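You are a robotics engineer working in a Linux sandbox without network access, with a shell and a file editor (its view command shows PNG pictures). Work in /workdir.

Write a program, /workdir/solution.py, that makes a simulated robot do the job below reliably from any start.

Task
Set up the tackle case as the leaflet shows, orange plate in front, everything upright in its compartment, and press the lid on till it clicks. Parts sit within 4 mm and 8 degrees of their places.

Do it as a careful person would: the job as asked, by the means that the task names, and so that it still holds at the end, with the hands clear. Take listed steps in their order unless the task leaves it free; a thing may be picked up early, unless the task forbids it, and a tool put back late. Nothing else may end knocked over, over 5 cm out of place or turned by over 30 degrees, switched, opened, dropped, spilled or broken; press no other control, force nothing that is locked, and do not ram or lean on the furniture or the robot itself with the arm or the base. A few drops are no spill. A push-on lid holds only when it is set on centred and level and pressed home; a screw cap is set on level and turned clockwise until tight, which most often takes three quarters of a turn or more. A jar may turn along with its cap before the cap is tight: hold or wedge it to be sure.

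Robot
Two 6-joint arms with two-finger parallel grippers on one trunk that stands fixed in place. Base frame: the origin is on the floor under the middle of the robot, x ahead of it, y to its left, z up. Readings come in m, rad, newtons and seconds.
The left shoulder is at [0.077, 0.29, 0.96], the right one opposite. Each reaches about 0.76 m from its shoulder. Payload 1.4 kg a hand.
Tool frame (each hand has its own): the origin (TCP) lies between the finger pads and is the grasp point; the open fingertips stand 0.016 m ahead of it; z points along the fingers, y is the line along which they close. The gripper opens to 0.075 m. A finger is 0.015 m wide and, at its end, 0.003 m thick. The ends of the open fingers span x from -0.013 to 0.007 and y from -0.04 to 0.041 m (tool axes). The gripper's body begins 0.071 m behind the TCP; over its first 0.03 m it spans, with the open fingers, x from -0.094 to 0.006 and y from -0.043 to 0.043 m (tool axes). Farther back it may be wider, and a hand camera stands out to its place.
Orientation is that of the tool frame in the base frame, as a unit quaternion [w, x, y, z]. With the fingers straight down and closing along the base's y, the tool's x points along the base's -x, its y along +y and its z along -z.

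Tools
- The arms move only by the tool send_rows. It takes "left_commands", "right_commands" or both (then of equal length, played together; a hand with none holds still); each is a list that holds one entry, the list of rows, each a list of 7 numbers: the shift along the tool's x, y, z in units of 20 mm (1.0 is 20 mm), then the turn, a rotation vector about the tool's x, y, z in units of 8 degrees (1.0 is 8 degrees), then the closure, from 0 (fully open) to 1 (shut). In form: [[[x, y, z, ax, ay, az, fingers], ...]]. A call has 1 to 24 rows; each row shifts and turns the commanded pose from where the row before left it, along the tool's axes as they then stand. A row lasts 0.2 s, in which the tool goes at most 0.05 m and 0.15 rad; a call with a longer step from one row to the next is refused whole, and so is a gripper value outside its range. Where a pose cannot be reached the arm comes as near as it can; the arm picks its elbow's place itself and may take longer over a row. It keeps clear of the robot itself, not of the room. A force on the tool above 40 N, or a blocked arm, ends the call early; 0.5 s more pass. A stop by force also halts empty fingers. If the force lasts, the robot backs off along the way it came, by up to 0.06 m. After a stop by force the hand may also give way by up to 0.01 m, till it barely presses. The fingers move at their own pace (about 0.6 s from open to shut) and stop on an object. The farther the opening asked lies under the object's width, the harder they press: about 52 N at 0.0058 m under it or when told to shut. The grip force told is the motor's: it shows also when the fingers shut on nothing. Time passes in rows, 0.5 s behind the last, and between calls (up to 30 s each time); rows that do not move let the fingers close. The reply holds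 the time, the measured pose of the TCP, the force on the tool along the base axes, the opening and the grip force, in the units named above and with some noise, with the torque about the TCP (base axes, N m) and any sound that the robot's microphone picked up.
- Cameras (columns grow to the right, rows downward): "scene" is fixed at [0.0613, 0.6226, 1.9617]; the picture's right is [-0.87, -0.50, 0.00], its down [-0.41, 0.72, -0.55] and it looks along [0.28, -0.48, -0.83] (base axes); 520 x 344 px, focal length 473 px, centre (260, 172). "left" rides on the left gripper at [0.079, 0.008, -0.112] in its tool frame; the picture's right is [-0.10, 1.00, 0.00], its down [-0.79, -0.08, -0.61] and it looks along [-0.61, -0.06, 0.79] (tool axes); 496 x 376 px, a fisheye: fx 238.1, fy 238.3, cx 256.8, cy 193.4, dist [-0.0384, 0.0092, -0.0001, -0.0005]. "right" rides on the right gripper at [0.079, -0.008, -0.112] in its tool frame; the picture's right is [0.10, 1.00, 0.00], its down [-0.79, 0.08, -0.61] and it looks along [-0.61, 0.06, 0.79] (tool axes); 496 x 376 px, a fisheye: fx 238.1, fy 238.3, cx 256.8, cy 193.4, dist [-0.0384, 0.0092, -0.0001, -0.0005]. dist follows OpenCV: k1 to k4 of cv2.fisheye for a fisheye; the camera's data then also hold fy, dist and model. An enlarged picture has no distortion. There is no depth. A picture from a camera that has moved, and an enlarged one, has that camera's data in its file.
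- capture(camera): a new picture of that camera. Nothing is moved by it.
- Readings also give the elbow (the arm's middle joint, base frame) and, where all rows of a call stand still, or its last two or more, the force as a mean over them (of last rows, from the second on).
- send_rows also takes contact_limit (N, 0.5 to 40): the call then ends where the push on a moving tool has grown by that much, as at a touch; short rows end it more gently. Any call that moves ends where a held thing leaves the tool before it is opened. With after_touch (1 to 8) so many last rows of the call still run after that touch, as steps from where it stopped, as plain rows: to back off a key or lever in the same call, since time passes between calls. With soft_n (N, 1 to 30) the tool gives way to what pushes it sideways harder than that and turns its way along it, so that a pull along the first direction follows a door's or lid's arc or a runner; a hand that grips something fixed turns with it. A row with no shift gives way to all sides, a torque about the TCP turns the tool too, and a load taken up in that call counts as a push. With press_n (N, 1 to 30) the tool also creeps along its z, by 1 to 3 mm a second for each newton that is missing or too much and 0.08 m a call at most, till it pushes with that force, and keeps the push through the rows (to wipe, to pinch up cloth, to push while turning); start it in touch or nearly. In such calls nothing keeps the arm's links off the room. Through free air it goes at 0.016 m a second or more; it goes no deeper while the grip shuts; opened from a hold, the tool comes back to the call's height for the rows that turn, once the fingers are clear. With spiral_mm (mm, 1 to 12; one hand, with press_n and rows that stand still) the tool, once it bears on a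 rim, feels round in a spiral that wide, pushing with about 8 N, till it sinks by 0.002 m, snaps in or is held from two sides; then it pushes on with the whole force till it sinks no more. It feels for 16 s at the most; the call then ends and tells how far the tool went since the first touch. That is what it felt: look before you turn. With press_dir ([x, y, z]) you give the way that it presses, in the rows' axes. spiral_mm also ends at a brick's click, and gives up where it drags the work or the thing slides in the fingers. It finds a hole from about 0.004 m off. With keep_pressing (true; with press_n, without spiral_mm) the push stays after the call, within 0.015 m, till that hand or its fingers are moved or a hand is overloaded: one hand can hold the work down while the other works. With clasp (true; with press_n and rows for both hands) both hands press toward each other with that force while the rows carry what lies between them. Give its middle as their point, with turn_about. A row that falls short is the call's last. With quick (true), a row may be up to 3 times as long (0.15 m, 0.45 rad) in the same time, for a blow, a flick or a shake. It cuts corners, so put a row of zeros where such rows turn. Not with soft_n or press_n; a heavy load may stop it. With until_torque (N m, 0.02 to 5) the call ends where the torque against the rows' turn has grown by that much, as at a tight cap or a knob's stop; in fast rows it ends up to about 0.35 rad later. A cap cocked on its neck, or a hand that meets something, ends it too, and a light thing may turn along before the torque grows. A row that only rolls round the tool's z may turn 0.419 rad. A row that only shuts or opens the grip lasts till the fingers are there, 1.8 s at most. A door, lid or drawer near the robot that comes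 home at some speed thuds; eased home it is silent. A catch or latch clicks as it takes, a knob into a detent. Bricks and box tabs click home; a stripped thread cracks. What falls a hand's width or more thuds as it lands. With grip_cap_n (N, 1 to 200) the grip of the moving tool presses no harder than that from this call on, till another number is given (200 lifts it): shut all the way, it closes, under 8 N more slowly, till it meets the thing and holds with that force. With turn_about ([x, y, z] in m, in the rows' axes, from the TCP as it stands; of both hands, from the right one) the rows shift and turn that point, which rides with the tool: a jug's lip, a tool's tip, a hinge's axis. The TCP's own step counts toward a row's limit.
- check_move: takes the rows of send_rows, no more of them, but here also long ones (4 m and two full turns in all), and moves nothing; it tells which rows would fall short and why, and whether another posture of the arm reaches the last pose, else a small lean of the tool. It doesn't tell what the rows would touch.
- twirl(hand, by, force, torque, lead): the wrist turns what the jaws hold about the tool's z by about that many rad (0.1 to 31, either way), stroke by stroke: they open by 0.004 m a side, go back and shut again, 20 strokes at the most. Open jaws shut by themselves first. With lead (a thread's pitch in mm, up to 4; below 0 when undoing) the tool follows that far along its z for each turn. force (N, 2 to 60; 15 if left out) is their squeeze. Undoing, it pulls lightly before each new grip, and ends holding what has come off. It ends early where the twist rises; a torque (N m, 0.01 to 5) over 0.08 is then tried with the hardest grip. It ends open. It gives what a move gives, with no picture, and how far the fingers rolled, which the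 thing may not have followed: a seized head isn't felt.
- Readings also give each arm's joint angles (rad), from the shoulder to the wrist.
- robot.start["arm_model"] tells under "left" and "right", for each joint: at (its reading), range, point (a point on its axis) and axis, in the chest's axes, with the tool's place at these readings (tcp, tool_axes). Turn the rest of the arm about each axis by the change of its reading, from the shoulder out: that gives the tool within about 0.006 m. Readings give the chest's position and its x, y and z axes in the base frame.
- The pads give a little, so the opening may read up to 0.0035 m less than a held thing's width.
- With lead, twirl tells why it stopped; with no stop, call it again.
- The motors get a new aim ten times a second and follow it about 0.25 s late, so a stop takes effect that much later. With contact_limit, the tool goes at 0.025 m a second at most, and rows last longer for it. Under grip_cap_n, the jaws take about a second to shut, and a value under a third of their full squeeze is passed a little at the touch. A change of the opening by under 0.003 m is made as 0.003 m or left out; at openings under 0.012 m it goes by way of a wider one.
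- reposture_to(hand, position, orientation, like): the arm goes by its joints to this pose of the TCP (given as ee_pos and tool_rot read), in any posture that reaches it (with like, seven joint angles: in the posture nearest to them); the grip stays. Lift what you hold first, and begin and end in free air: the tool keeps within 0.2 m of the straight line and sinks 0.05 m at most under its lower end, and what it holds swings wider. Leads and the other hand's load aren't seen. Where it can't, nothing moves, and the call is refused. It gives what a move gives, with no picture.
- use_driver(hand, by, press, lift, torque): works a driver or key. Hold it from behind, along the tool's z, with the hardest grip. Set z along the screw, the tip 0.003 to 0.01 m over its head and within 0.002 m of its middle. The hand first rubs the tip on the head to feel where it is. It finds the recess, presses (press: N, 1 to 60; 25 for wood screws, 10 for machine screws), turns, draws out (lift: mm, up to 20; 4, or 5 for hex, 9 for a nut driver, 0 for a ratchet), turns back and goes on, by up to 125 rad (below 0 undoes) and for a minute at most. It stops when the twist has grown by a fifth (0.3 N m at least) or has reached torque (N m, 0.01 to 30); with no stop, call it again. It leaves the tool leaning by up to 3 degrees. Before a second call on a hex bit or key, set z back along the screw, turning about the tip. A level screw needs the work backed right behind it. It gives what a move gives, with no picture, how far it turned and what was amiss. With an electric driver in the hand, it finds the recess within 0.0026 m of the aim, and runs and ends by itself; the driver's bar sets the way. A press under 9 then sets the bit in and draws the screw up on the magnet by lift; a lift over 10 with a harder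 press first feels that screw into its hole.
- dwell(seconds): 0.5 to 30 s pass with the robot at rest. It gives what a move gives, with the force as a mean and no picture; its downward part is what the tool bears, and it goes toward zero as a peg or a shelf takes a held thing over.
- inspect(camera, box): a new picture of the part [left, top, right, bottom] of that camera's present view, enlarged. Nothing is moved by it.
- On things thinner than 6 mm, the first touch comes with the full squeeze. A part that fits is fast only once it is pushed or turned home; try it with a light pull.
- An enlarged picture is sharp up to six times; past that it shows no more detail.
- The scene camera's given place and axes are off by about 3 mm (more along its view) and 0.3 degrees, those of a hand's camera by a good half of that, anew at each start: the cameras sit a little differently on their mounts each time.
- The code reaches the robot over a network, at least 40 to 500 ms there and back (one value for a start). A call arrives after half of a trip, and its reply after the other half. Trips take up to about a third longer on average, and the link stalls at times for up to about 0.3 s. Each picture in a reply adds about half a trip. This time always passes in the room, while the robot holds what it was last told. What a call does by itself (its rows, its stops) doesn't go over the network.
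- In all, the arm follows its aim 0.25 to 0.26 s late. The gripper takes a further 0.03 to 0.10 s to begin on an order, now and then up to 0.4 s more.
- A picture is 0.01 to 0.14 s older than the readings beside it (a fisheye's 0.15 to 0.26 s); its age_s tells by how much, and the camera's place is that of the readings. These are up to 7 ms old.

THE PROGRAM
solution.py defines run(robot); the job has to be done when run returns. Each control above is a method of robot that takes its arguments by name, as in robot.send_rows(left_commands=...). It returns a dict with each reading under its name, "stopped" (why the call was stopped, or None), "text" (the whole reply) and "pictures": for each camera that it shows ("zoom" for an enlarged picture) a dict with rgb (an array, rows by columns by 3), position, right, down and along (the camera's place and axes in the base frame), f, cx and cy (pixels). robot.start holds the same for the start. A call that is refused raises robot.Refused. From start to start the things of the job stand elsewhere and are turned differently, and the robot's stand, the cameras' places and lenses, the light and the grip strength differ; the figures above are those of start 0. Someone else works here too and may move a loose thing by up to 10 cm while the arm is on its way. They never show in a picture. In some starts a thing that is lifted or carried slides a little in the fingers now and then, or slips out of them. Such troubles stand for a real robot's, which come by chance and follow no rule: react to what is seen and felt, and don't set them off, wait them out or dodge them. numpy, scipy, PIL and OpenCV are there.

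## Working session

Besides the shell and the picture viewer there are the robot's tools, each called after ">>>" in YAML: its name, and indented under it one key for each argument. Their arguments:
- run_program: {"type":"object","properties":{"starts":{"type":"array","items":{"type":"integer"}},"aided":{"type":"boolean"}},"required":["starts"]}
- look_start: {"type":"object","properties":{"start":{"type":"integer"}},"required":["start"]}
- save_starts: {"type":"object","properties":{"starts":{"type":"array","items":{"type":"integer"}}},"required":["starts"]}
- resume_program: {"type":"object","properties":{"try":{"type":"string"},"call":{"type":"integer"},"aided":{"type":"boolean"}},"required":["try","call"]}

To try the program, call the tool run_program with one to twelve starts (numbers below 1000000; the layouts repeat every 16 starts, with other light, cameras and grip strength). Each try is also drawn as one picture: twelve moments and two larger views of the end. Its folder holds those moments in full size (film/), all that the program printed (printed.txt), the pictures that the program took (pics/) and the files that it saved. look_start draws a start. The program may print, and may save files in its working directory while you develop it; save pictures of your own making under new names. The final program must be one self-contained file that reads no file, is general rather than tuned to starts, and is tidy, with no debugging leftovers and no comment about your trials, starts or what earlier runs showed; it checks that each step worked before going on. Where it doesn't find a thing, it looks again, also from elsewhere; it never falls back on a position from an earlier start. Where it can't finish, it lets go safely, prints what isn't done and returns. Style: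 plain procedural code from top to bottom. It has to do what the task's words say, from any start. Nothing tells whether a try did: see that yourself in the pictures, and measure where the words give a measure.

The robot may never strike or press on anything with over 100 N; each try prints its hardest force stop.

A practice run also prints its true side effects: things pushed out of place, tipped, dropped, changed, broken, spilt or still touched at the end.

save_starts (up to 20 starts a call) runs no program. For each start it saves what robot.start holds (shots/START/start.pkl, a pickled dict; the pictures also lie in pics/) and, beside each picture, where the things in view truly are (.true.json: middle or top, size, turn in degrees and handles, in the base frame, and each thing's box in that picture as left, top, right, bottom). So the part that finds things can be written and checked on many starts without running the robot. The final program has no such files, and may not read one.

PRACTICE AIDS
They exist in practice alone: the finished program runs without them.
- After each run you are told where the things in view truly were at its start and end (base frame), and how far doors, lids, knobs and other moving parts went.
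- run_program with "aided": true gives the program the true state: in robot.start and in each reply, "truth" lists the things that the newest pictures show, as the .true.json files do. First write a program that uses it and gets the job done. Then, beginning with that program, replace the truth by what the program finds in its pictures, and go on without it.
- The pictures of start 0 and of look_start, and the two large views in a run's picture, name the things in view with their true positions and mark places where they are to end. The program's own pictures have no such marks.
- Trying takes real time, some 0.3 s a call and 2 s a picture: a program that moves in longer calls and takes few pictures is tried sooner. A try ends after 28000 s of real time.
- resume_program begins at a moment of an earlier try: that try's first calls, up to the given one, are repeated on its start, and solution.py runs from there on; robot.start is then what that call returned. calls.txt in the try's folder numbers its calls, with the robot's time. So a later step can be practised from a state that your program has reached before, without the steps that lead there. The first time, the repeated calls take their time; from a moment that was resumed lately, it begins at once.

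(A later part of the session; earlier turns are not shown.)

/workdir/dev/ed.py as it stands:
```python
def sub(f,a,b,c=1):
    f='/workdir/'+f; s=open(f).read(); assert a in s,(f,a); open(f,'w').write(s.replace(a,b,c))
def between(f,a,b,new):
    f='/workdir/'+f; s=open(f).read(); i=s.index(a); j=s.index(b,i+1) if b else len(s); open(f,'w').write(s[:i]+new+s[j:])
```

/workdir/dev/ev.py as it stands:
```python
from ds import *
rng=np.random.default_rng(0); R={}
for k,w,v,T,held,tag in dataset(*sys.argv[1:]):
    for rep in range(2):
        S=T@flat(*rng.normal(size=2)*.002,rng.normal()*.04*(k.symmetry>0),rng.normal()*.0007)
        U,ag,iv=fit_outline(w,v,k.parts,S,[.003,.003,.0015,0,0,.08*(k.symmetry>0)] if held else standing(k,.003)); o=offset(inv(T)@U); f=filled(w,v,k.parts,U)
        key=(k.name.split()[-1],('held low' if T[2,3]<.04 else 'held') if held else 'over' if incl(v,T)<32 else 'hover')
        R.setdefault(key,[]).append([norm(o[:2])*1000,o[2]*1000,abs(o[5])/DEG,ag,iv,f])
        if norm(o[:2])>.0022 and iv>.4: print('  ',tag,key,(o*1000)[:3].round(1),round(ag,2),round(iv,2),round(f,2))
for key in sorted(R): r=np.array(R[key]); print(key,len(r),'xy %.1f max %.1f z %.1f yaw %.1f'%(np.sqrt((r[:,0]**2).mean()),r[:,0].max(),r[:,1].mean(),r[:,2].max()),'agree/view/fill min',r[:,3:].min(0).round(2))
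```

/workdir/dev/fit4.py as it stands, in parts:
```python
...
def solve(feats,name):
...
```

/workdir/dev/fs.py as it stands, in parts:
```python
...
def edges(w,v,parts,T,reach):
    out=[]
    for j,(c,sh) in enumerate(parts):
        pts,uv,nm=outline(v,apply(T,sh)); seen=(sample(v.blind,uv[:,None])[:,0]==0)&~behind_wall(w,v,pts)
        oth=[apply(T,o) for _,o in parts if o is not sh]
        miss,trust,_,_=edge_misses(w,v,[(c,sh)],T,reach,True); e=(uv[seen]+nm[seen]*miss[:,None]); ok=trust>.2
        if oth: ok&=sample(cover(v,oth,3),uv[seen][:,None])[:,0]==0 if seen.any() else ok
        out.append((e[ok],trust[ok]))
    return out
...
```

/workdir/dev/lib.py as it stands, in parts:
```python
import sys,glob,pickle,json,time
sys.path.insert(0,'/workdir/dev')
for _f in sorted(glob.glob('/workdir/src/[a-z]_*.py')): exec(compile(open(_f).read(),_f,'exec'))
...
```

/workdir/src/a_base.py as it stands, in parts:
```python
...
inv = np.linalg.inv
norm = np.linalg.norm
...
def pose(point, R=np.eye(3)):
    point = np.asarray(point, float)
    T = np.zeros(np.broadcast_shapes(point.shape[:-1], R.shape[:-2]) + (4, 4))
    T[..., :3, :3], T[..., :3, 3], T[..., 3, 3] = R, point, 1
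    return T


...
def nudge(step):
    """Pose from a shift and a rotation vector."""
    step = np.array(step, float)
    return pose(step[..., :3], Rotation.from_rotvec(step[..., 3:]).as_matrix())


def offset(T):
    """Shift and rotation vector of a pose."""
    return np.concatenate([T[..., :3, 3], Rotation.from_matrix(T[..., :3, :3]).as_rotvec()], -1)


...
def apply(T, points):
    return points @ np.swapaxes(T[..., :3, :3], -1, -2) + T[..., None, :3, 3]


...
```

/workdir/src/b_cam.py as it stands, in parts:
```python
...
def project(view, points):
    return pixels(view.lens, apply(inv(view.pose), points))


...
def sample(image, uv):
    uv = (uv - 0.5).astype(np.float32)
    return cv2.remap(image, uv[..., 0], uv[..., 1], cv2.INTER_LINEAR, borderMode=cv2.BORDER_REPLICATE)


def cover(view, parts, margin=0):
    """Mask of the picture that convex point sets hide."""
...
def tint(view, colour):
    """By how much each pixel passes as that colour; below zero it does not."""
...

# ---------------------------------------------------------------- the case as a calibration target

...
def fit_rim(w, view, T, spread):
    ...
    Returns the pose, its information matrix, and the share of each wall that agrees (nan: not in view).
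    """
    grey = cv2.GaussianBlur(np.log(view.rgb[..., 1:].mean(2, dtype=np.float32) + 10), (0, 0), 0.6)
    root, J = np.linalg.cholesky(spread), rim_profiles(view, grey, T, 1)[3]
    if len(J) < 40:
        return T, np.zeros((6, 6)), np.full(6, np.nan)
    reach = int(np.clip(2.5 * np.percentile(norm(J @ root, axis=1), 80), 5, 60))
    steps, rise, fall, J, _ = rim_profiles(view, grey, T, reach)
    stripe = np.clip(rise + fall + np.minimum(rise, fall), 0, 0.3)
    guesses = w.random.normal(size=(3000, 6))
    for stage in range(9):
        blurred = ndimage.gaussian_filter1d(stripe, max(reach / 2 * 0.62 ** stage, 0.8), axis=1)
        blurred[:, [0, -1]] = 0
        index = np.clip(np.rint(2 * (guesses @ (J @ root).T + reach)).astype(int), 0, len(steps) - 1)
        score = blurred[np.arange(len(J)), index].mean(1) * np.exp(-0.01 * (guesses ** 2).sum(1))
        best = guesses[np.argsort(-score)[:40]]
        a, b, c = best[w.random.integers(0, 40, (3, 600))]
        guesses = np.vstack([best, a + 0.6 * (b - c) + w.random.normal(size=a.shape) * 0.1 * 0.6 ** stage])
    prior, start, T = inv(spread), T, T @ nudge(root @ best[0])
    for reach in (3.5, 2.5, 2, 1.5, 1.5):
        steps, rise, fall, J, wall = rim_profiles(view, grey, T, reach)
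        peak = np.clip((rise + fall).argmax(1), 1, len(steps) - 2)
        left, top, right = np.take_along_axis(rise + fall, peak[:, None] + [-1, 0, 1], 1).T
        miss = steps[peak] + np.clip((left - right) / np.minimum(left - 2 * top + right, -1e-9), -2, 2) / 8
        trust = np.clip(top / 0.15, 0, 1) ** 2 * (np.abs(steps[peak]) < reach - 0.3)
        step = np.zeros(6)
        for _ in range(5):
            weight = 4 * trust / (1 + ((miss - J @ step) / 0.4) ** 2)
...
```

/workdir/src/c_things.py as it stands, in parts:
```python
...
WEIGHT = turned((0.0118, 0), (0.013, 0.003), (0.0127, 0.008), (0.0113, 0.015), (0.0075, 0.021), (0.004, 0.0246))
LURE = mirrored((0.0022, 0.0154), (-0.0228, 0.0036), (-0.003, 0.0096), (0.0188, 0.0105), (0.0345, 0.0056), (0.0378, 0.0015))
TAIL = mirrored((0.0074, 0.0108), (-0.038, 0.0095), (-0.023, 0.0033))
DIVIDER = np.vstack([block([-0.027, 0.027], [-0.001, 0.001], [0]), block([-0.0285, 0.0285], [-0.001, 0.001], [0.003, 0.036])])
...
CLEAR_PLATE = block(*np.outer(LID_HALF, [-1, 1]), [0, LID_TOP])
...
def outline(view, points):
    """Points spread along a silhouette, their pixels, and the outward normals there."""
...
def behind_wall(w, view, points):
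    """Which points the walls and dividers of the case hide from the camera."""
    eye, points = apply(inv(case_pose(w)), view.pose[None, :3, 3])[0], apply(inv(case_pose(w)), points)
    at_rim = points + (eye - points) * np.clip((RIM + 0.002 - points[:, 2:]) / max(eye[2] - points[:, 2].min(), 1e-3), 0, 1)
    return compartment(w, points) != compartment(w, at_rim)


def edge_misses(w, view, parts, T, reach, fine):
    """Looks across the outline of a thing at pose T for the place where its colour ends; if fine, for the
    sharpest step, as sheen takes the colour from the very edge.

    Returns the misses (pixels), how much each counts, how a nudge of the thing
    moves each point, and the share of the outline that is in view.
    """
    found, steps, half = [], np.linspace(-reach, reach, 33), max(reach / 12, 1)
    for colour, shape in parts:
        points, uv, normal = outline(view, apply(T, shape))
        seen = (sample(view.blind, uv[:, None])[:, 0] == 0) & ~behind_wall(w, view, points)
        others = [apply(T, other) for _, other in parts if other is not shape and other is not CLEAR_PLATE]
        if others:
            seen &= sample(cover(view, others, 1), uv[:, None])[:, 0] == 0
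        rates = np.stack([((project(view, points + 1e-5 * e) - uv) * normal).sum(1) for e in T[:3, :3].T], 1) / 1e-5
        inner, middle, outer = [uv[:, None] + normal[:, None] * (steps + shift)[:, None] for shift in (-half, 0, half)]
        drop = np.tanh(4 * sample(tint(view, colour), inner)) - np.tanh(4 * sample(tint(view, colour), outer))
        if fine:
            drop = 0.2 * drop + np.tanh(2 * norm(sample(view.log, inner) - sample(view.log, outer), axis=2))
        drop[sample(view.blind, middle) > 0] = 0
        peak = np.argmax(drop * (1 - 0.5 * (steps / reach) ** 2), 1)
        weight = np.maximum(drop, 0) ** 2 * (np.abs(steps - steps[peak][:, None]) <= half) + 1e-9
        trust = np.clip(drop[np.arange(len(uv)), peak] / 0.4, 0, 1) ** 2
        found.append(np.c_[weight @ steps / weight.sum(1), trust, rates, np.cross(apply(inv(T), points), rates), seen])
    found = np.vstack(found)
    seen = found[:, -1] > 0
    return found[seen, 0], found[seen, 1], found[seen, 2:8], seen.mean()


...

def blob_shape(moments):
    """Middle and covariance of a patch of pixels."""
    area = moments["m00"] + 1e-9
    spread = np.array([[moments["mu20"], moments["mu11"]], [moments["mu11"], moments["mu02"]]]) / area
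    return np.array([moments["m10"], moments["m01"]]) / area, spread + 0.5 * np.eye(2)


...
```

```bash
cd /workdir; python3 - <<'E'
import sys; sys.path.insert(0,'/workdir/dev')
from ed import *
sub('src/c_things.py','(0.0022, 0.0154)','(0.001, 0.014)')
sub('src/c_things.py','(0.0074, 0.0108)','(0.006, 0.0094)')
between('src/b_cam.py','''    stripe = np.clip(rise''','''    for reach in (3.5''','''    stripe = np.clip(rise + fall + np.minimum(rise, fall), 0, 0.3)
    prior, start, T = inv(spread), T, T @ nudge(root @ consensus(w, stripe, reach, J @ root))
''')
sub('src/b_cam.py','''# ---------------------------------------------------------------- the case as''','''def consensus(w, strength, reach, rates):
    """The unknowns, each of spread 1, that bring most points onto strong edges. Each point has a row of
    strengths from -reach to reach, and a row of rates at which the unknowns move it."""
    count, guesses = strength.shape[1], w.random.normal(size=(3000, 6))
    for stage in range(9):
        blurred = ndimage.gaussian_filter1d(strength, max(count / 8 * 0.62 ** stage, 0.8), axis=1)
        blurred[:, [0, -1]] = 0
        index = np.clip(np.rint((guesses @ rates.T / reach + 1) * (count - 1) / 2).astype(int), 0, count - 1)
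        score = blurred[np.arange(len(rates)), index].sum(1) * np.exp(-0.01 * (guesses ** 2).sum(1))
        best = guesses[np.argsort(-score)[:40]]
        a, b, c = best[w.random.integers(0, 40, (3, 600))]
        guesses = np.vstack([best, a + 0.6 * (b - c) + w.random.normal(size=a.shape) * 0.1 * 0.6 ** stage])
    return best[0]


# ---------------------------------------------------------------- the case as''')
between('src/c_things.py','def edge_misses','def blob_shape','''def edge_profiles(w, view, parts, T, steps, fine):
    """Looks across the outline of a thing at pose T for the place where its colour ends; if fine, for any
    sharp step, as sheen takes the colour from the very edge.

    Returns the edge's strength at those steps (pixels) across each visible point, how a nudge of
    the thing moves each point, and the share of the outline that is in view.
    """
    found, half = [], max(2 * (steps[1] - steps[0]), 1)
    for colour, shape in parts:
        points, uv, normal = outline(view, apply(T, shape))
        seen = (sample(view.blind, uv[:, None])[:, 0] == 0) & ~behind_wall(w, view, points)
        others = [apply(T, other) for _, other in parts if other is not shape and other is not CLEAR_PLATE]
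        if others:
            seen &= sample(cover(view, others, 1), uv[:, None])[:, 0] == 0
        rates = np.stack([((project(view, points + 1e-5 * e) - uv) * normal).sum(1) for e in T[:3, :3].T], 1) / 1e-5
        inner, middle, outer = [uv[:, None] + normal[:, None] * (steps + shift)[:, None] for shift in (-half, 0, half)]
        drop = np.tanh(4 * sample(tint(view, colour), inner)) - np.tanh(4 * sample(tint(view, colour), outer))
        if fine:
            drop = 0.2 * drop + np.tanh(2 * norm(sample(view.log, inner) - sample(view.log, outer), axis=2))
        drop = np.maximum(drop, 0) * (sample(view.blind, middle) == 0)
        found.append(np.c_[drop, rates, np.cross(apply(inv(T), points), rates), seen])
    found = np.vstack(found)
    seen = found[:, -1] > 0
    return found[seen, :-7], found[seen, -7:-1], seen.mean()


def fit_outline(w, view, parts, T, spread):
    """Fits a thing's coloured parts to a picture, from pose T with that spread (shifts and turns, its own axes).

    Returns the pose, the share of the visible outline that agrees, and the share that is in view.
    """
    scale = view.lens["f"] / norm(T[:3, 3] - view.pose[:3, 3])
    first, last = float(np.clip(2.5 * scale * max(spread[:3]), 4, 60)), max(2.0, 0.001 * scale)
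    prior, start = np.diag(1 / (np.array(spread) + 1e-5) ** 2), T
    for reach, fine in ((first, False), (0.6 * first, False), (3.5 * last, True), (last, True), (last, True)):
        steps = np.linspace(-reach, reach, 49)
        drop, J, in_view = edge_profiles(w, view, parts, T, steps, fine)
        if fine and reach > last:
            root = np.minimum(spread, np.repeat([0.0015, 0.06], 3))
            T = T @ nudge(root * consensus(w, np.minimum(drop, 0.6), reach, J * root))
            continue
        peak = np.argmax(drop * (1 - 0.5 * (steps / reach) ** 2), 1)
        weight = drop ** 2 * (np.abs(steps - steps[peak][:, None]) <= max(reach / 12, 1)) + 1e-9
        miss, trust = weight @ steps / weight.sum(1), np.clip(drop[np.arange(len(J)), peak] / 0.4, 0, 1) ** 2
        step = np.zeros(6)
        for _ in range(4):
            weight = trust / (1 + ((miss - J @ step) / (0.3 * reach)) ** 2) / (0.6 * reach) ** 2
            step = np.linalg.solve(J.T @ (J * weight[:, None]) + prior, J.T @ (weight * miss) - prior @ offset(inv(start) @ T))
        T = T @ nudge(step)
    agrees = (np.abs(miss - J @ step) < 0.6 + 0.0003 * scale) & (trust > 0.2)
    return T, agrees.sum() / max(len(agrees), 1), in_view


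''')
sub('dev/fs.py','''        miss,trust,_,_=edge_misses(w,v,[(c,sh)],T,reach,True);''','''        steps=np.linspace(-reach,reach,49); drop,_,_=edge_profiles(w,v,[(c,sh)],T,steps,True); peak=np.argmax(drop*(1-.5*(steps/reach)**2),1); wt=drop**2*(np.abs(steps-steps[peak][:,None])<=max(reach/12,1))+1e-9
        miss,trust=wt@steps/wt.sum(1),np.clip(drop[np.arange(len(drop)),peak]/.4,0,1)**2;''')
E
python3 dev/ev.py 30
```

```text
   30/2:577 ('pot', 'held') [1.1 2.  0.7] 1.0 0.64 0.98
   30/2:785 ('spool', 'held low') [-2.2  2.6 -1.2] 0.62 0.78 0.0
   30/2:785 ('spool', 'held low') [-1.7  1.8 -0.3] 0.64 0.78 0.0
   30/3:716 ('bobber', 'held low') [-5.4 -2.5  4.3] 0.7 0.47 0.0
   30/3:750 ('spool', 'held low') [-4.5 -3.4 -0.3] 0.38 0.95 0.0
   30/3:750 ('spool', 'held low') [-3.  -3.3 -1.1] 0.38 0.94 0.0
('bobber', 'held') 8 xy 0.6 max 1.1 z 0.4 yaw 0.0 agree/view/fill min [0.92 0.55 0.89]
('bobber', 'held low') 2 xy 4.5 max 6.0 z 3.0 yaw 0.0 agree/view/fill min [0.64 0.38 0.  ]
('bobber', 'hover') 8 xy 0.9 max 1.7 z 0.2 yaw 0.0 agree/view/fill min [0.89 0.53 0.83]
('bobber', 'over') 8 xy 0.6 max 0.7 z 0.1 yaw 0.0 agree/view/fill min [0.96 1.   0.95]
('lure', 'held') 14 xy 1.2 max 1.7 z 0.2 yaw 1.8 agree/view/fill min [0.2  0.28 0.27]
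('lure', 'hover') 22 xy 0.8 max 1.4 z -0.2 yaw 0.8 agree/view/fill min [0.88 0.59 0.21]
('lure', 'over') 20 xy 0.7 max 1.5 z -0.1 yaw 0.4 agree/view/fill min [0.92 0.74 0.88]
('pot', 'held') 12 xy 1.3 max 2.3 z 0.4 yaw 0.0 agree/view/fill min [0.98 0.62 0.83]
('pot', 'held low') 2 xy 3.2 max 3.7 z 1.3 yaw 0.0 agree/view/fill min [0.56 0.32 0.  ]
('pot', 'hover') 12 xy 0.6 max 1.1 z 0.0 yaw 0.0 agree/view/fill min [0.82 0.48 0.98]
('pot', 'over') 12 xy 0.6 max 0.9 z -0.0 yaw 0.0 agree/view/fill min [0.87 0.77 0.95]
('spool', 'held') 12 xy 0.8 max 1.1 z 0.5 yaw 0.0 agree/view/fill min [1.   0.64 0.81]
('spool', 'held low') 4 xy 4.2 max 5.6 z -0.7 yaw 0.0 agree/view/fill min [0.38 0.78 0.  ]
('spool', 'hover') 12 xy 0.4 max 0.8 z -0.1 yaw 0.0 agree/view/fill min [0.96 0.6  0.79]
('spool', 'over') 12 xy 0.5 max 0.7 z 0.5 yaw 0.0 agree/view/fill min [0.93 0.79 0.84]
('weight', 'held') 4 xy 1.1 max 1.8 z 0.1 yaw 0.0 agree/view/fill min [0.59 0.6  0.78]
('weight', 'over') 4 xy 0.9 max 1.2 z -0.0 yaw 0.0 agree/view/fill min [0.95 1.   0.95]
```

```bash
cd /workdir; wc -l src/*.py dev/*.py; cat dev/mk.sh
```

```text
   347 src/a_base.py
   301 src/b_cam.py
   260 src/c_things.py
   256 src/d_plan.py
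   523 src/e_work.py
    17 dev/a1.py
    14 dev/a2.py
    22 dev/a3.py
    34 dev/base.py
    12 dev/cam.py
    27 dev/d1.py
    41 dev/ds.py
    15 dev/e2.py
    22 dev/e3.py
    24 dev/e4.py
    23 dev/e5.py
    24 dev/e6.py
     4 dev/ed.py
    10 dev/ev.py
    11 dev/f1.py
     7 dev/f2.py
    16 dev/f3.py
    13 dev/f4.py
    17 dev/f5.py
     3 dev/f6.py
    14 dev/f7.py
    33 dev/fit1.py
    94 dev/fit2.py
    37 dev/fit3.py
    46 dev/fit4.py
    36 dev/fs.py
    10 dev/fs2.py
     8 dev/g1.py
    14 dev/g2.py
    32 dev/g3.py
    76 dev/hooks.py
    19 dev/k1.py
    45 dev/k2.py
    30 dev/kin.py
    12 dev/last.py
    17 dev/lay.py
    50 dev/lib.py
    87 dev/m0.py
    26 dev/m1.py
    12 dev/mont.py
    29 dev/p1.py
     9 dev/p2.py
    12 dev/q1.py
    15 dev/r1.py
    16 dev/sh2.py
    13 dev/show.py
    11 dev/t.py
    11 dev/t2.py
     4 dev/tm.py
    14 dev/x1.py
    24 dev/x2.py
     7 dev/x3.py
    15 dev/x4.py
    11 dev/x5.py
    15 dev/x6.py
    11 dev/x7.py
    16 dev/x8.py
    10 dev/x9.py
  2984 total
#!/bin/sh
cd /workdir; cat src/[a-z]_*.py dev/hooks.py "$@" > solution.py; python3 -c "import ast;ast.parse(open('solution.py').read())"
```

```bash
cd /workdir; cat src/a_base.py
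```

```text
"""Sets up the tackle case as the leaflet shows and presses its lid on.

Lengths are in metres. The world frame is the robot's base frame, raised so that the table top is z = 0.
The case frame has x towards the back row (the orange plate is at -x) and y to the left.
"""
from types import SimpleNamespace

import cv2
import numpy as np
from scipy import ndimage, optimize
from scipy.spatial import ConvexHull
from scipy.spatial.transform import Rotation

DEG = np.pi / 180
inv = np.linalg.inv
norm = np.linalg.norm


class Unfinished(Exception):
    """A step could not be done."""


# ---------------------------------------------------------------- poses

def about(axis, angle):
    """Rotation matrices about a coordinate axis."""
    angle = np.asarray(angle, float)
    R = np.zeros(angle.shape + (3, 3))
    i, j = (axis + 1) % 3, (axis + 2) % 3
    R[..., axis, axis] = 1
    R[..., i, i] = R[..., j, j] = np.cos(angle)
    R[..., j, i], R[..., i, j] = np.sin(angle), -np.sin(angle)
    return R


def pose(point, R=np.eye(3)):
    point = np.asarray(point, float)
    T = np.zeros(np.broadcast_shapes(point.shape[:-1], R.shape[:-2]) + (4, 4))
    T[..., :3, :3], T[..., :3, 3], T[..., 3, 3] = R, point, 1
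    return T


def flat(x, y, yaw=0.0, z=0.0):
    """Pose of something that stands level."""
    return pose(np.stack(np.broadcast_arrays(x, y, z), -1), about(2, yaw))


def nudge(step):
    """Pose from a shift and a rotation vector."""
    step = np.array(step, float)
    return pose(step[..., :3], Rotation.from_rotvec(step[..., 3:]).as_matrix())


def offset(T):
    """Shift and rotation vector of a pose."""
    return np.concatenate([T[..., :3, 3], Rotation.from_matrix(T[..., :3, :3]).as_rotvec()], -1)


def gap(A, B):
    """Shift and turn from B to A, in world axes."""
    turn = Rotation.from_matrix(A[..., :3, :3] @ B[:3, :3].T).as_rotvec()
    return np.concatenate([A[..., :3, 3] - B[:3, 3], turn], -1)


def apply(T, points):
    return points @ np.swapaxes(T[..., :3, :3], -1, -2) + T[..., None, :3, 3]


def raised(T, height):
    return pose([0, 0, height]) @ T


def heading(T):
    return np.arctan2(T[..., 1, 0], T[..., 0, 0])


def wrap(angle, period=2 * np.pi):
    return (angle + period / 2) % period - period / 2


def attitude(yaw, lean, tip=0.0):
    """Tool axes: the fingers point down, lean towards yaw and close across it."""
    return about(2, yaw) @ about(0, tip) @ about(1, np.pi - np.asarray(lean))


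def grid(*axes):
    return np.stack(np.meshgrid(*axes, indexing="ij"), -1).reshape(-1, len(axes))


# ---------------------------------------------------------------- arms

JOINTS = [0, 1, 3, 4, 5, 6]
JOINT_ZERO = np.array([0, 0, 0, 0, np.pi / 2, 0])
JOINT_LOW = np.array([-1.6, -1.0, 0.34, -1.41, -1.35, -1.93])
JOINT_HIGH = np.array([1.6, 1.9, 2.8, 1.41, 1.35, 1.93])
FRICTION_LAG = np.array([0.0042, 0.014, 0.0075, 0.006, 0.0065, 0.006])
FULL_OPENING = 0.075
TABLE_GUESS = 0.74
BACKLASH = np.array([0.0027, 0.0002, 0.0009, 0.001, 0.0003, 0.0011])
TYPICAL_SAG = np.array([0.025, 0.019, 0.031])

# Why an arm is not where it is read: joint offsets, sag, the stand of its base, the seat of its camera, and
# a rest that wanders with the posture. One Kalman filter holds these for both arms, and the case's x, y, yaw.
OFFSETS, SAG, STAND, MOUNT, WANDER = slice(0, 6), slice(6, 9), slice(9, 15), slice(15, 21), slice(21, 27)
ERROR_SPREAD = 0.001 * np.array([9, 11, 9, 45, 22, 40, 8, 8, 8, 14, 3, 1, 3, 9, 0.1,
                                 1.1, 1.1, 2.8, 2.2, 2.2, 2.2, 0.6, 0.6, 0.6, 1.2, 1.2, 1.2])
CASE_STATE = slice(54, 57)


def read_pose(reply, hand):
    turn = Rotation.from_quat(np.roll(reply[hand + "_tool_rot"], -1))
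    return pose(reply[hand + "_ee_pos"], turn.as_matrix())


def camera_pose(picture):
    axes = np.stack([picture["right"], picture["down"], picture["along"]], 1)
    return pose(picture["position"], Rotation.from_matrix(axes).as_matrix())


def make_arm(start, hand):
    """Link lengths and camera mount of one arm, from the robot's own description."""
    model = start["arm_model"][hand]
    side = 1 if hand == "left" else -1
    sign = np.array([-side, 1, 1, 1, -side, -side])
    point = np.array(model["point"])[JOINTS]
    at = (np.array(model["at"])[JOINTS] - JOINT_ZERO) * sign
    axis = np.array(model["axis"][5])
    wrist = point[4] + axis * ((point[5] - point[4]) @ axis)
    bones = np.diff([point[1], point[2], point[3], wrist], axis=0)
    links = norm(bones, axis=1)
    mount = inv(read_pose(start, hand)) @ camera_pose(start["pictures"][hand])
    return SimpleNamespace(
        hand=hand, side=side, sign=sign, links=links, mount=mount,
        base=np.r_[point[0, :2], point[1, 2]] + start["chest position"], jut=norm(point[1, :2] - point[0, :2]),
        crook=at[2] - np.arccos(bones[0] @ bones[1] / links[0] / links[1]),
        tcp=np.array(model["tool_axes"]) @ (model["tcp"] - wrist), lens=start["pictures"][hand],
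        errors=np.arange(27) + 27 * (side < 0), q=at, aim=at, bias=np.zeros(6),
        link=at, way=np.zeros(6), closure=0.0, width=FULL_OPENING, in_step=False, held=None, cast=0, post=None)


def link_angles(arm, q):
    return np.cumsum(q[..., 1:4], -1) - [0, arm.crook, 0]


def forward(arm, q):
    """Tool pose at joint angles q."""
    angles = link_angles(arm, q)
    out, up = arm.jut + np.sin(angles) @ arm.links, np.cos(angles) @ arm.links
    R = about(2, q[..., 0]) @ about(1, angles[..., 2]) @ about(0, q[..., 4]) @ about(2, q[..., 5])
    wrist = arm.base + np.stack([out * np.cos(q[..., 0]), out * np.sin(q[..., 0]), up], -1)
    return pose(wrist + R @ arm.tcp, R)


def inverse(arm, T):
    """Joint angles for tool poses T; beyond reach, the elbow is straight."""
    wrist = T[..., :3, 3] - T[..., :3, :3] @ arm.tcp - arm.base
    azimuth = np.arctan2(wrist[..., 1], wrist[..., 0])
    M = about(2, -azimuth) @ T[..., :3, :3]
    pitch = np.arctan2(M[..., 0, 2], M[..., 2, 2]) % (2 * np.pi)
    upper, fore, last = arm.links
    out = np.hypot(wrist[..., 0], wrist[..., 1]) - arm.jut - last * np.sin(pitch)
    up = wrist[..., 2] - last * np.cos(pitch)
    bend = np.arccos(np.clip((out ** 2 + up ** 2 - upper ** 2 - fore ** 2) / (2 * upper * fore), -1, 1))
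    shoulder = np.arctan2(out, up) - np.arctan2(fore * np.sin(bend), upper + fore * np.cos(bend))
    elbow = bend + arm.crook
    return np.stack([azimuth, shoulder, elbow, pitch - shoulder - elbow,
                     -np.arcsin(np.clip(M[..., 1, 2], -1, 1)), np.arctan2(M[..., 1, 0], M[..., 1, 1])], -1)


def joint_error(arm, q, way, errors):
    """True minus read joint angles, after moving that way."""
    levers = np.sin(link_angles(arm, q)) * (arm.links + [0, 0, 0.056]) @ np.tri(3)
    return errors[..., OFFSETS] + ((TYPICAL_SAG + errors[..., SAG]) * levers) @ np.eye(6)[1:4] - BACKLASH * way


def stand(arm, errors):
    return pose(arm.base) @ nudge(errors[..., STAND]) @ pose(-arm.base)


def tool_pose(w, arm, state=None):
    """Where the tool truly is."""
    errors = (w.state if state is None else state)[..., arm.errors]
    return stand(arm, errors) @ forward(arm, arm.q + joint_error(arm, arm.q, arm.way, errors)) @ nudge(errors[..., WANDER])


def eye_pose(w, arm, state=None):
    """Where the hand's camera truly is."""
    errors = (w.state if state is None else state)[..., arm.errors]
    return tool_pose(w, arm, state) @ arm.mount @ nudge(errors[..., MOUNT])


def joints_for(w, arm, T, way=0):
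    """Joint readings at which the tool truly is at T."""
    errors = w.state[arm.errors]
    q = inverse(arm, inv(stand(arm, errors)) @ T @ inv(nudge(errors[WANDER])))
    return q - joint_error(arm, q - errors[OFFSETS], way, errors)


def case_pose(w, state=None):
    return flat(*np.moveaxis((w.state if state is None else state)[..., CASE_STATE], -1, 0))


def loosen_case(w, shift, turn):
    """Admits that the case may have moved by about that much."""
    w.spread[CASE_STATE, CASE_STATE] += np.diag([shift, shift, turn]) ** 2


def correct(w, misses, noise):
    """Kalman update that brings misses(state) towards zero; misses takes a stack of states."""
    state = w.state
    for _ in range(3):
        miss, H = slopes(misses, state)
        gain = w.spread @ H.T @ inv(H @ w.spread @ H.T + noise)
        state = w.state - gain @ (miss + H @ (w.state - state))
    keep = np.eye(len(state)) - gain @ H
    w.state, w.spread = state, keep @ w.spread @ keep.T + gain @ noise @ gain.T


def slopes(function, x):
    values = function(np.vstack([x, x + 1e-6 * np.eye(len(x))]))
    return values[0], (values[1:] - values[0]).T / 1e-6


def note_posture(w, arm, q, tool):
    """Takes joint readings, refined by the finer reading of the tool's pose."""
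    miss, J = slopes(lambda q: gap(forward(arm, q), tool) * np.repeat([1, 0.25], 3), q)
    q = q - np.linalg.solve(J.T @ J + 0.0003 * np.eye(6), J.T @ miss)
    keep, wander = np.exp(-norm(q - arm.q) / 1.5), arm.errors[WANDER]
    w.state[wander] *= keep
    w.spread[wander] *= keep
    w.spread[:, wander] *= keep
    w.spread[wander, wander] += (1 - keep ** 2) * ERROR_SPREAD[WANDER] ** 2
    arm.q, arm.link = q, np.clip(arm.link, q - BACKLASH, q + BACKLASH)
    arm.way = (q - arm.link) / BACKLASH


def take_readings(w, reply):
    for arm in w.arms:
        q = (np.array(reply[arm.hand + "_joint angles"])[JOINTS] - JOINT_ZERO) * arm.sign
        note_posture(w, arm, q, read_pose(reply, arm.hand))
        arm.width = reply[arm.hand + "_gripper_width"]


def begin(robot):
    arms = [make_arm(robot.start, hand) for hand in ("left", "right")]
    w = SimpleNamespace(robot=robot, arms=arms, random=np.random.default_rng(0), things=[], rack=[], places=leaflet(),
                        heard="", state=np.zeros(57), spread=np.diag(np.r_[ERROR_SPREAD, ERROR_SPREAD, 0.1, 0.1, 1]) ** 2)
    heights = [arm.errors[STAND][2] for arm in arms]
    w.state[heights] = -TABLE_GUESS
    w.spread[np.ix_(heights, heights)] += 0.003 ** 2
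    take_readings(w, robot.start)
    return w


# ---------------------------------------------------------------- motion

def send(w, arm, aims, rest=1, **options):
    """Commands the arm through joint aims, then rests some rows. Tells whether it ran to the end."""
    rows, T = [], forward(arm, arm.aim)
    for aim in np.clip(aims, JOINT_LOW, JOINT_HIGH):
        step = gap(forward(arm, aim), T)
        stride = np.clip(0.25 * (min(aim[2], arm.aim[2]) - arm.crook), 0.04, 0.125)
        count = int(max(norm(step[:3]) / 0.042, norm(step[3:]) / 0.125, abs(aim[2] - arm.aim[2]) / stride)) + 1
        for U in forward(arm, np.linspace(arm.aim, aim, count + 1)[1:]):
            rows.append([*(offset(inv(T) @ U) / np.repeat([0.02, 8 * DEG], 3)), arm.closure])
            T = U
        arm.aim = aim
    rows += [[0] * 6 + [arm.closure]] * rest
    for part in np.array_split(np.array(rows, float), (len(rows) + 23) // 24):
        reply = w.robot.send_rows(**{arm.hand + "_commands": [part.tolist()]}, **options)
        take_readings(w, reply)
        w.heard += reply.get("heard") or ""
        if reply["stopped"]:
            for each in w.arms:
                each.aim, each.in_step = each.q, False
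            return False
    return True


def drive(w, arm, path, free, **options):
    """Runs the joints through a path, aiming past their friction. A move in free air teaches the aims' bias."""
    aims, last, way = [], arm.q, np.zeros(6)
    for q in path:
        moves = np.abs(q - last) > 0.0005
        arm.link = np.where(moves & (way * (q - last) < 0), np.clip(arm.link, last - BACKLASH, last + BACKLASH), arm.link)
        way, last = np.where(moves, np.sign(q - last), way), np.where(moves, q, last)
        aims.append(q + arm.bias + way * FRICTION_LAG)
    gain = np.clip(np.abs(path[-1] - arm.q) / 0.03, 0.3, 0.6) * np.abs(way)
    done = send(w, arm, aims, **options)
    if done and free:
        arm.bias = arm.bias + gain * np.clip(path[-1] - arm.q, -0.015, 0.015)
    return done


def glide(w, arm, *targets, pace=0.03, free=True, **options):
    """Moves the tool in straight lines through true poses."""
    path, start = [], arm.q
    for T in targets:
        goal = joints_for(w, arm, T, arm.way)
        goal = np.clip(joints_for(w, arm, T, np.where(np.abs(goal - start) > 0.001, np.sign(goal - start), arm.way)),
                       JOINT_LOW, JOINT_HIGH)
        A, B = forward(arm, start), forward(arm, goal)
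        length = max(norm(B[:3, 3] - A[:3, 3]), 0.3 * np.abs(goal - start).max())
        share = np.sin(np.linspace(0, np.pi / 2, int(1.4 * length / pace) + 3)[1:])[:, None]
        poses = forward(arm, start + share * (goal - start))
        poses[:, :3, 3] = A[:3, 3] + share * (B - A)[:3, 3]
        path += list(inverse(arm, poses))
        start = goal
    return drive(w, arm, path, free, **options)


def inch(w, arm, T, slack=0.0004, pace=0.006, free=True, **options):
    """A short move to a true pose. A joint that would gain less than slack stays at rest, held by its friction."""
    need = joints_for(w, arm, T, arm.way) - arm.q
    J = slopes(lambda q: gap(forward(arm, q), forward(arm, arm.q)) * np.repeat([1, 0.06], 3), arm.q)[1]
    chosen = grid(*[[0, 1]] * 6)
    steps = np.linalg.pinv(J * chosen[:, None]) @ J @ need * chosen
    step = steps[np.argmin((((steps - need) @ J.T) ** 2).sum(1) + slack ** 2 * chosen.sum(1))]
    play = BACKLASH * (np.sign(step) - arm.way) * (step != 0)
    share = np.linspace(0, 1, int(norm(J[:3] @ step) / pace) + 2)[1:, None]
    return drive(w, arm, arm.q + play + share * step, free, **options)


def get_in_step(w, arm):
    """Rows are relative, so after a stop the command is pinned to a known pose again. Needs free air."""
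    if not arm.in_step:
        arm.aim = np.clip(arm.q, JOINT_LOW + 0.05, JOINT_HIGH - 0.05)
        T = forward(arm, arm.aim)
        like = np.insert(arm.aim * arm.sign + JOINT_ZERO, 2, 0)
        turn = np.roll(Rotation.from_matrix(T[:3, :3]).as_quat(), 1)
        take_readings(w, w.robot.reposture_to(hand=arm.hand, position=T[:3, 3].tolist(),
                                              orientation=turn.tolist(), like=like.tolist()))
        arm.in_step = True


def set_opening(w, arm, width):
    arm.closure = float(np.clip(1 - width / FULL_OPENING, 0, 1))
    send(w, arm, [arm.aim], rest=1)


def squeeze(w, arm, force):
    """Shuts the fingers with that force and returns the opening."""
    arm.closure = 1.0
    send(w, arm, [arm.aim], rest=3, grip_cap_n=force)
    return arm.width
```

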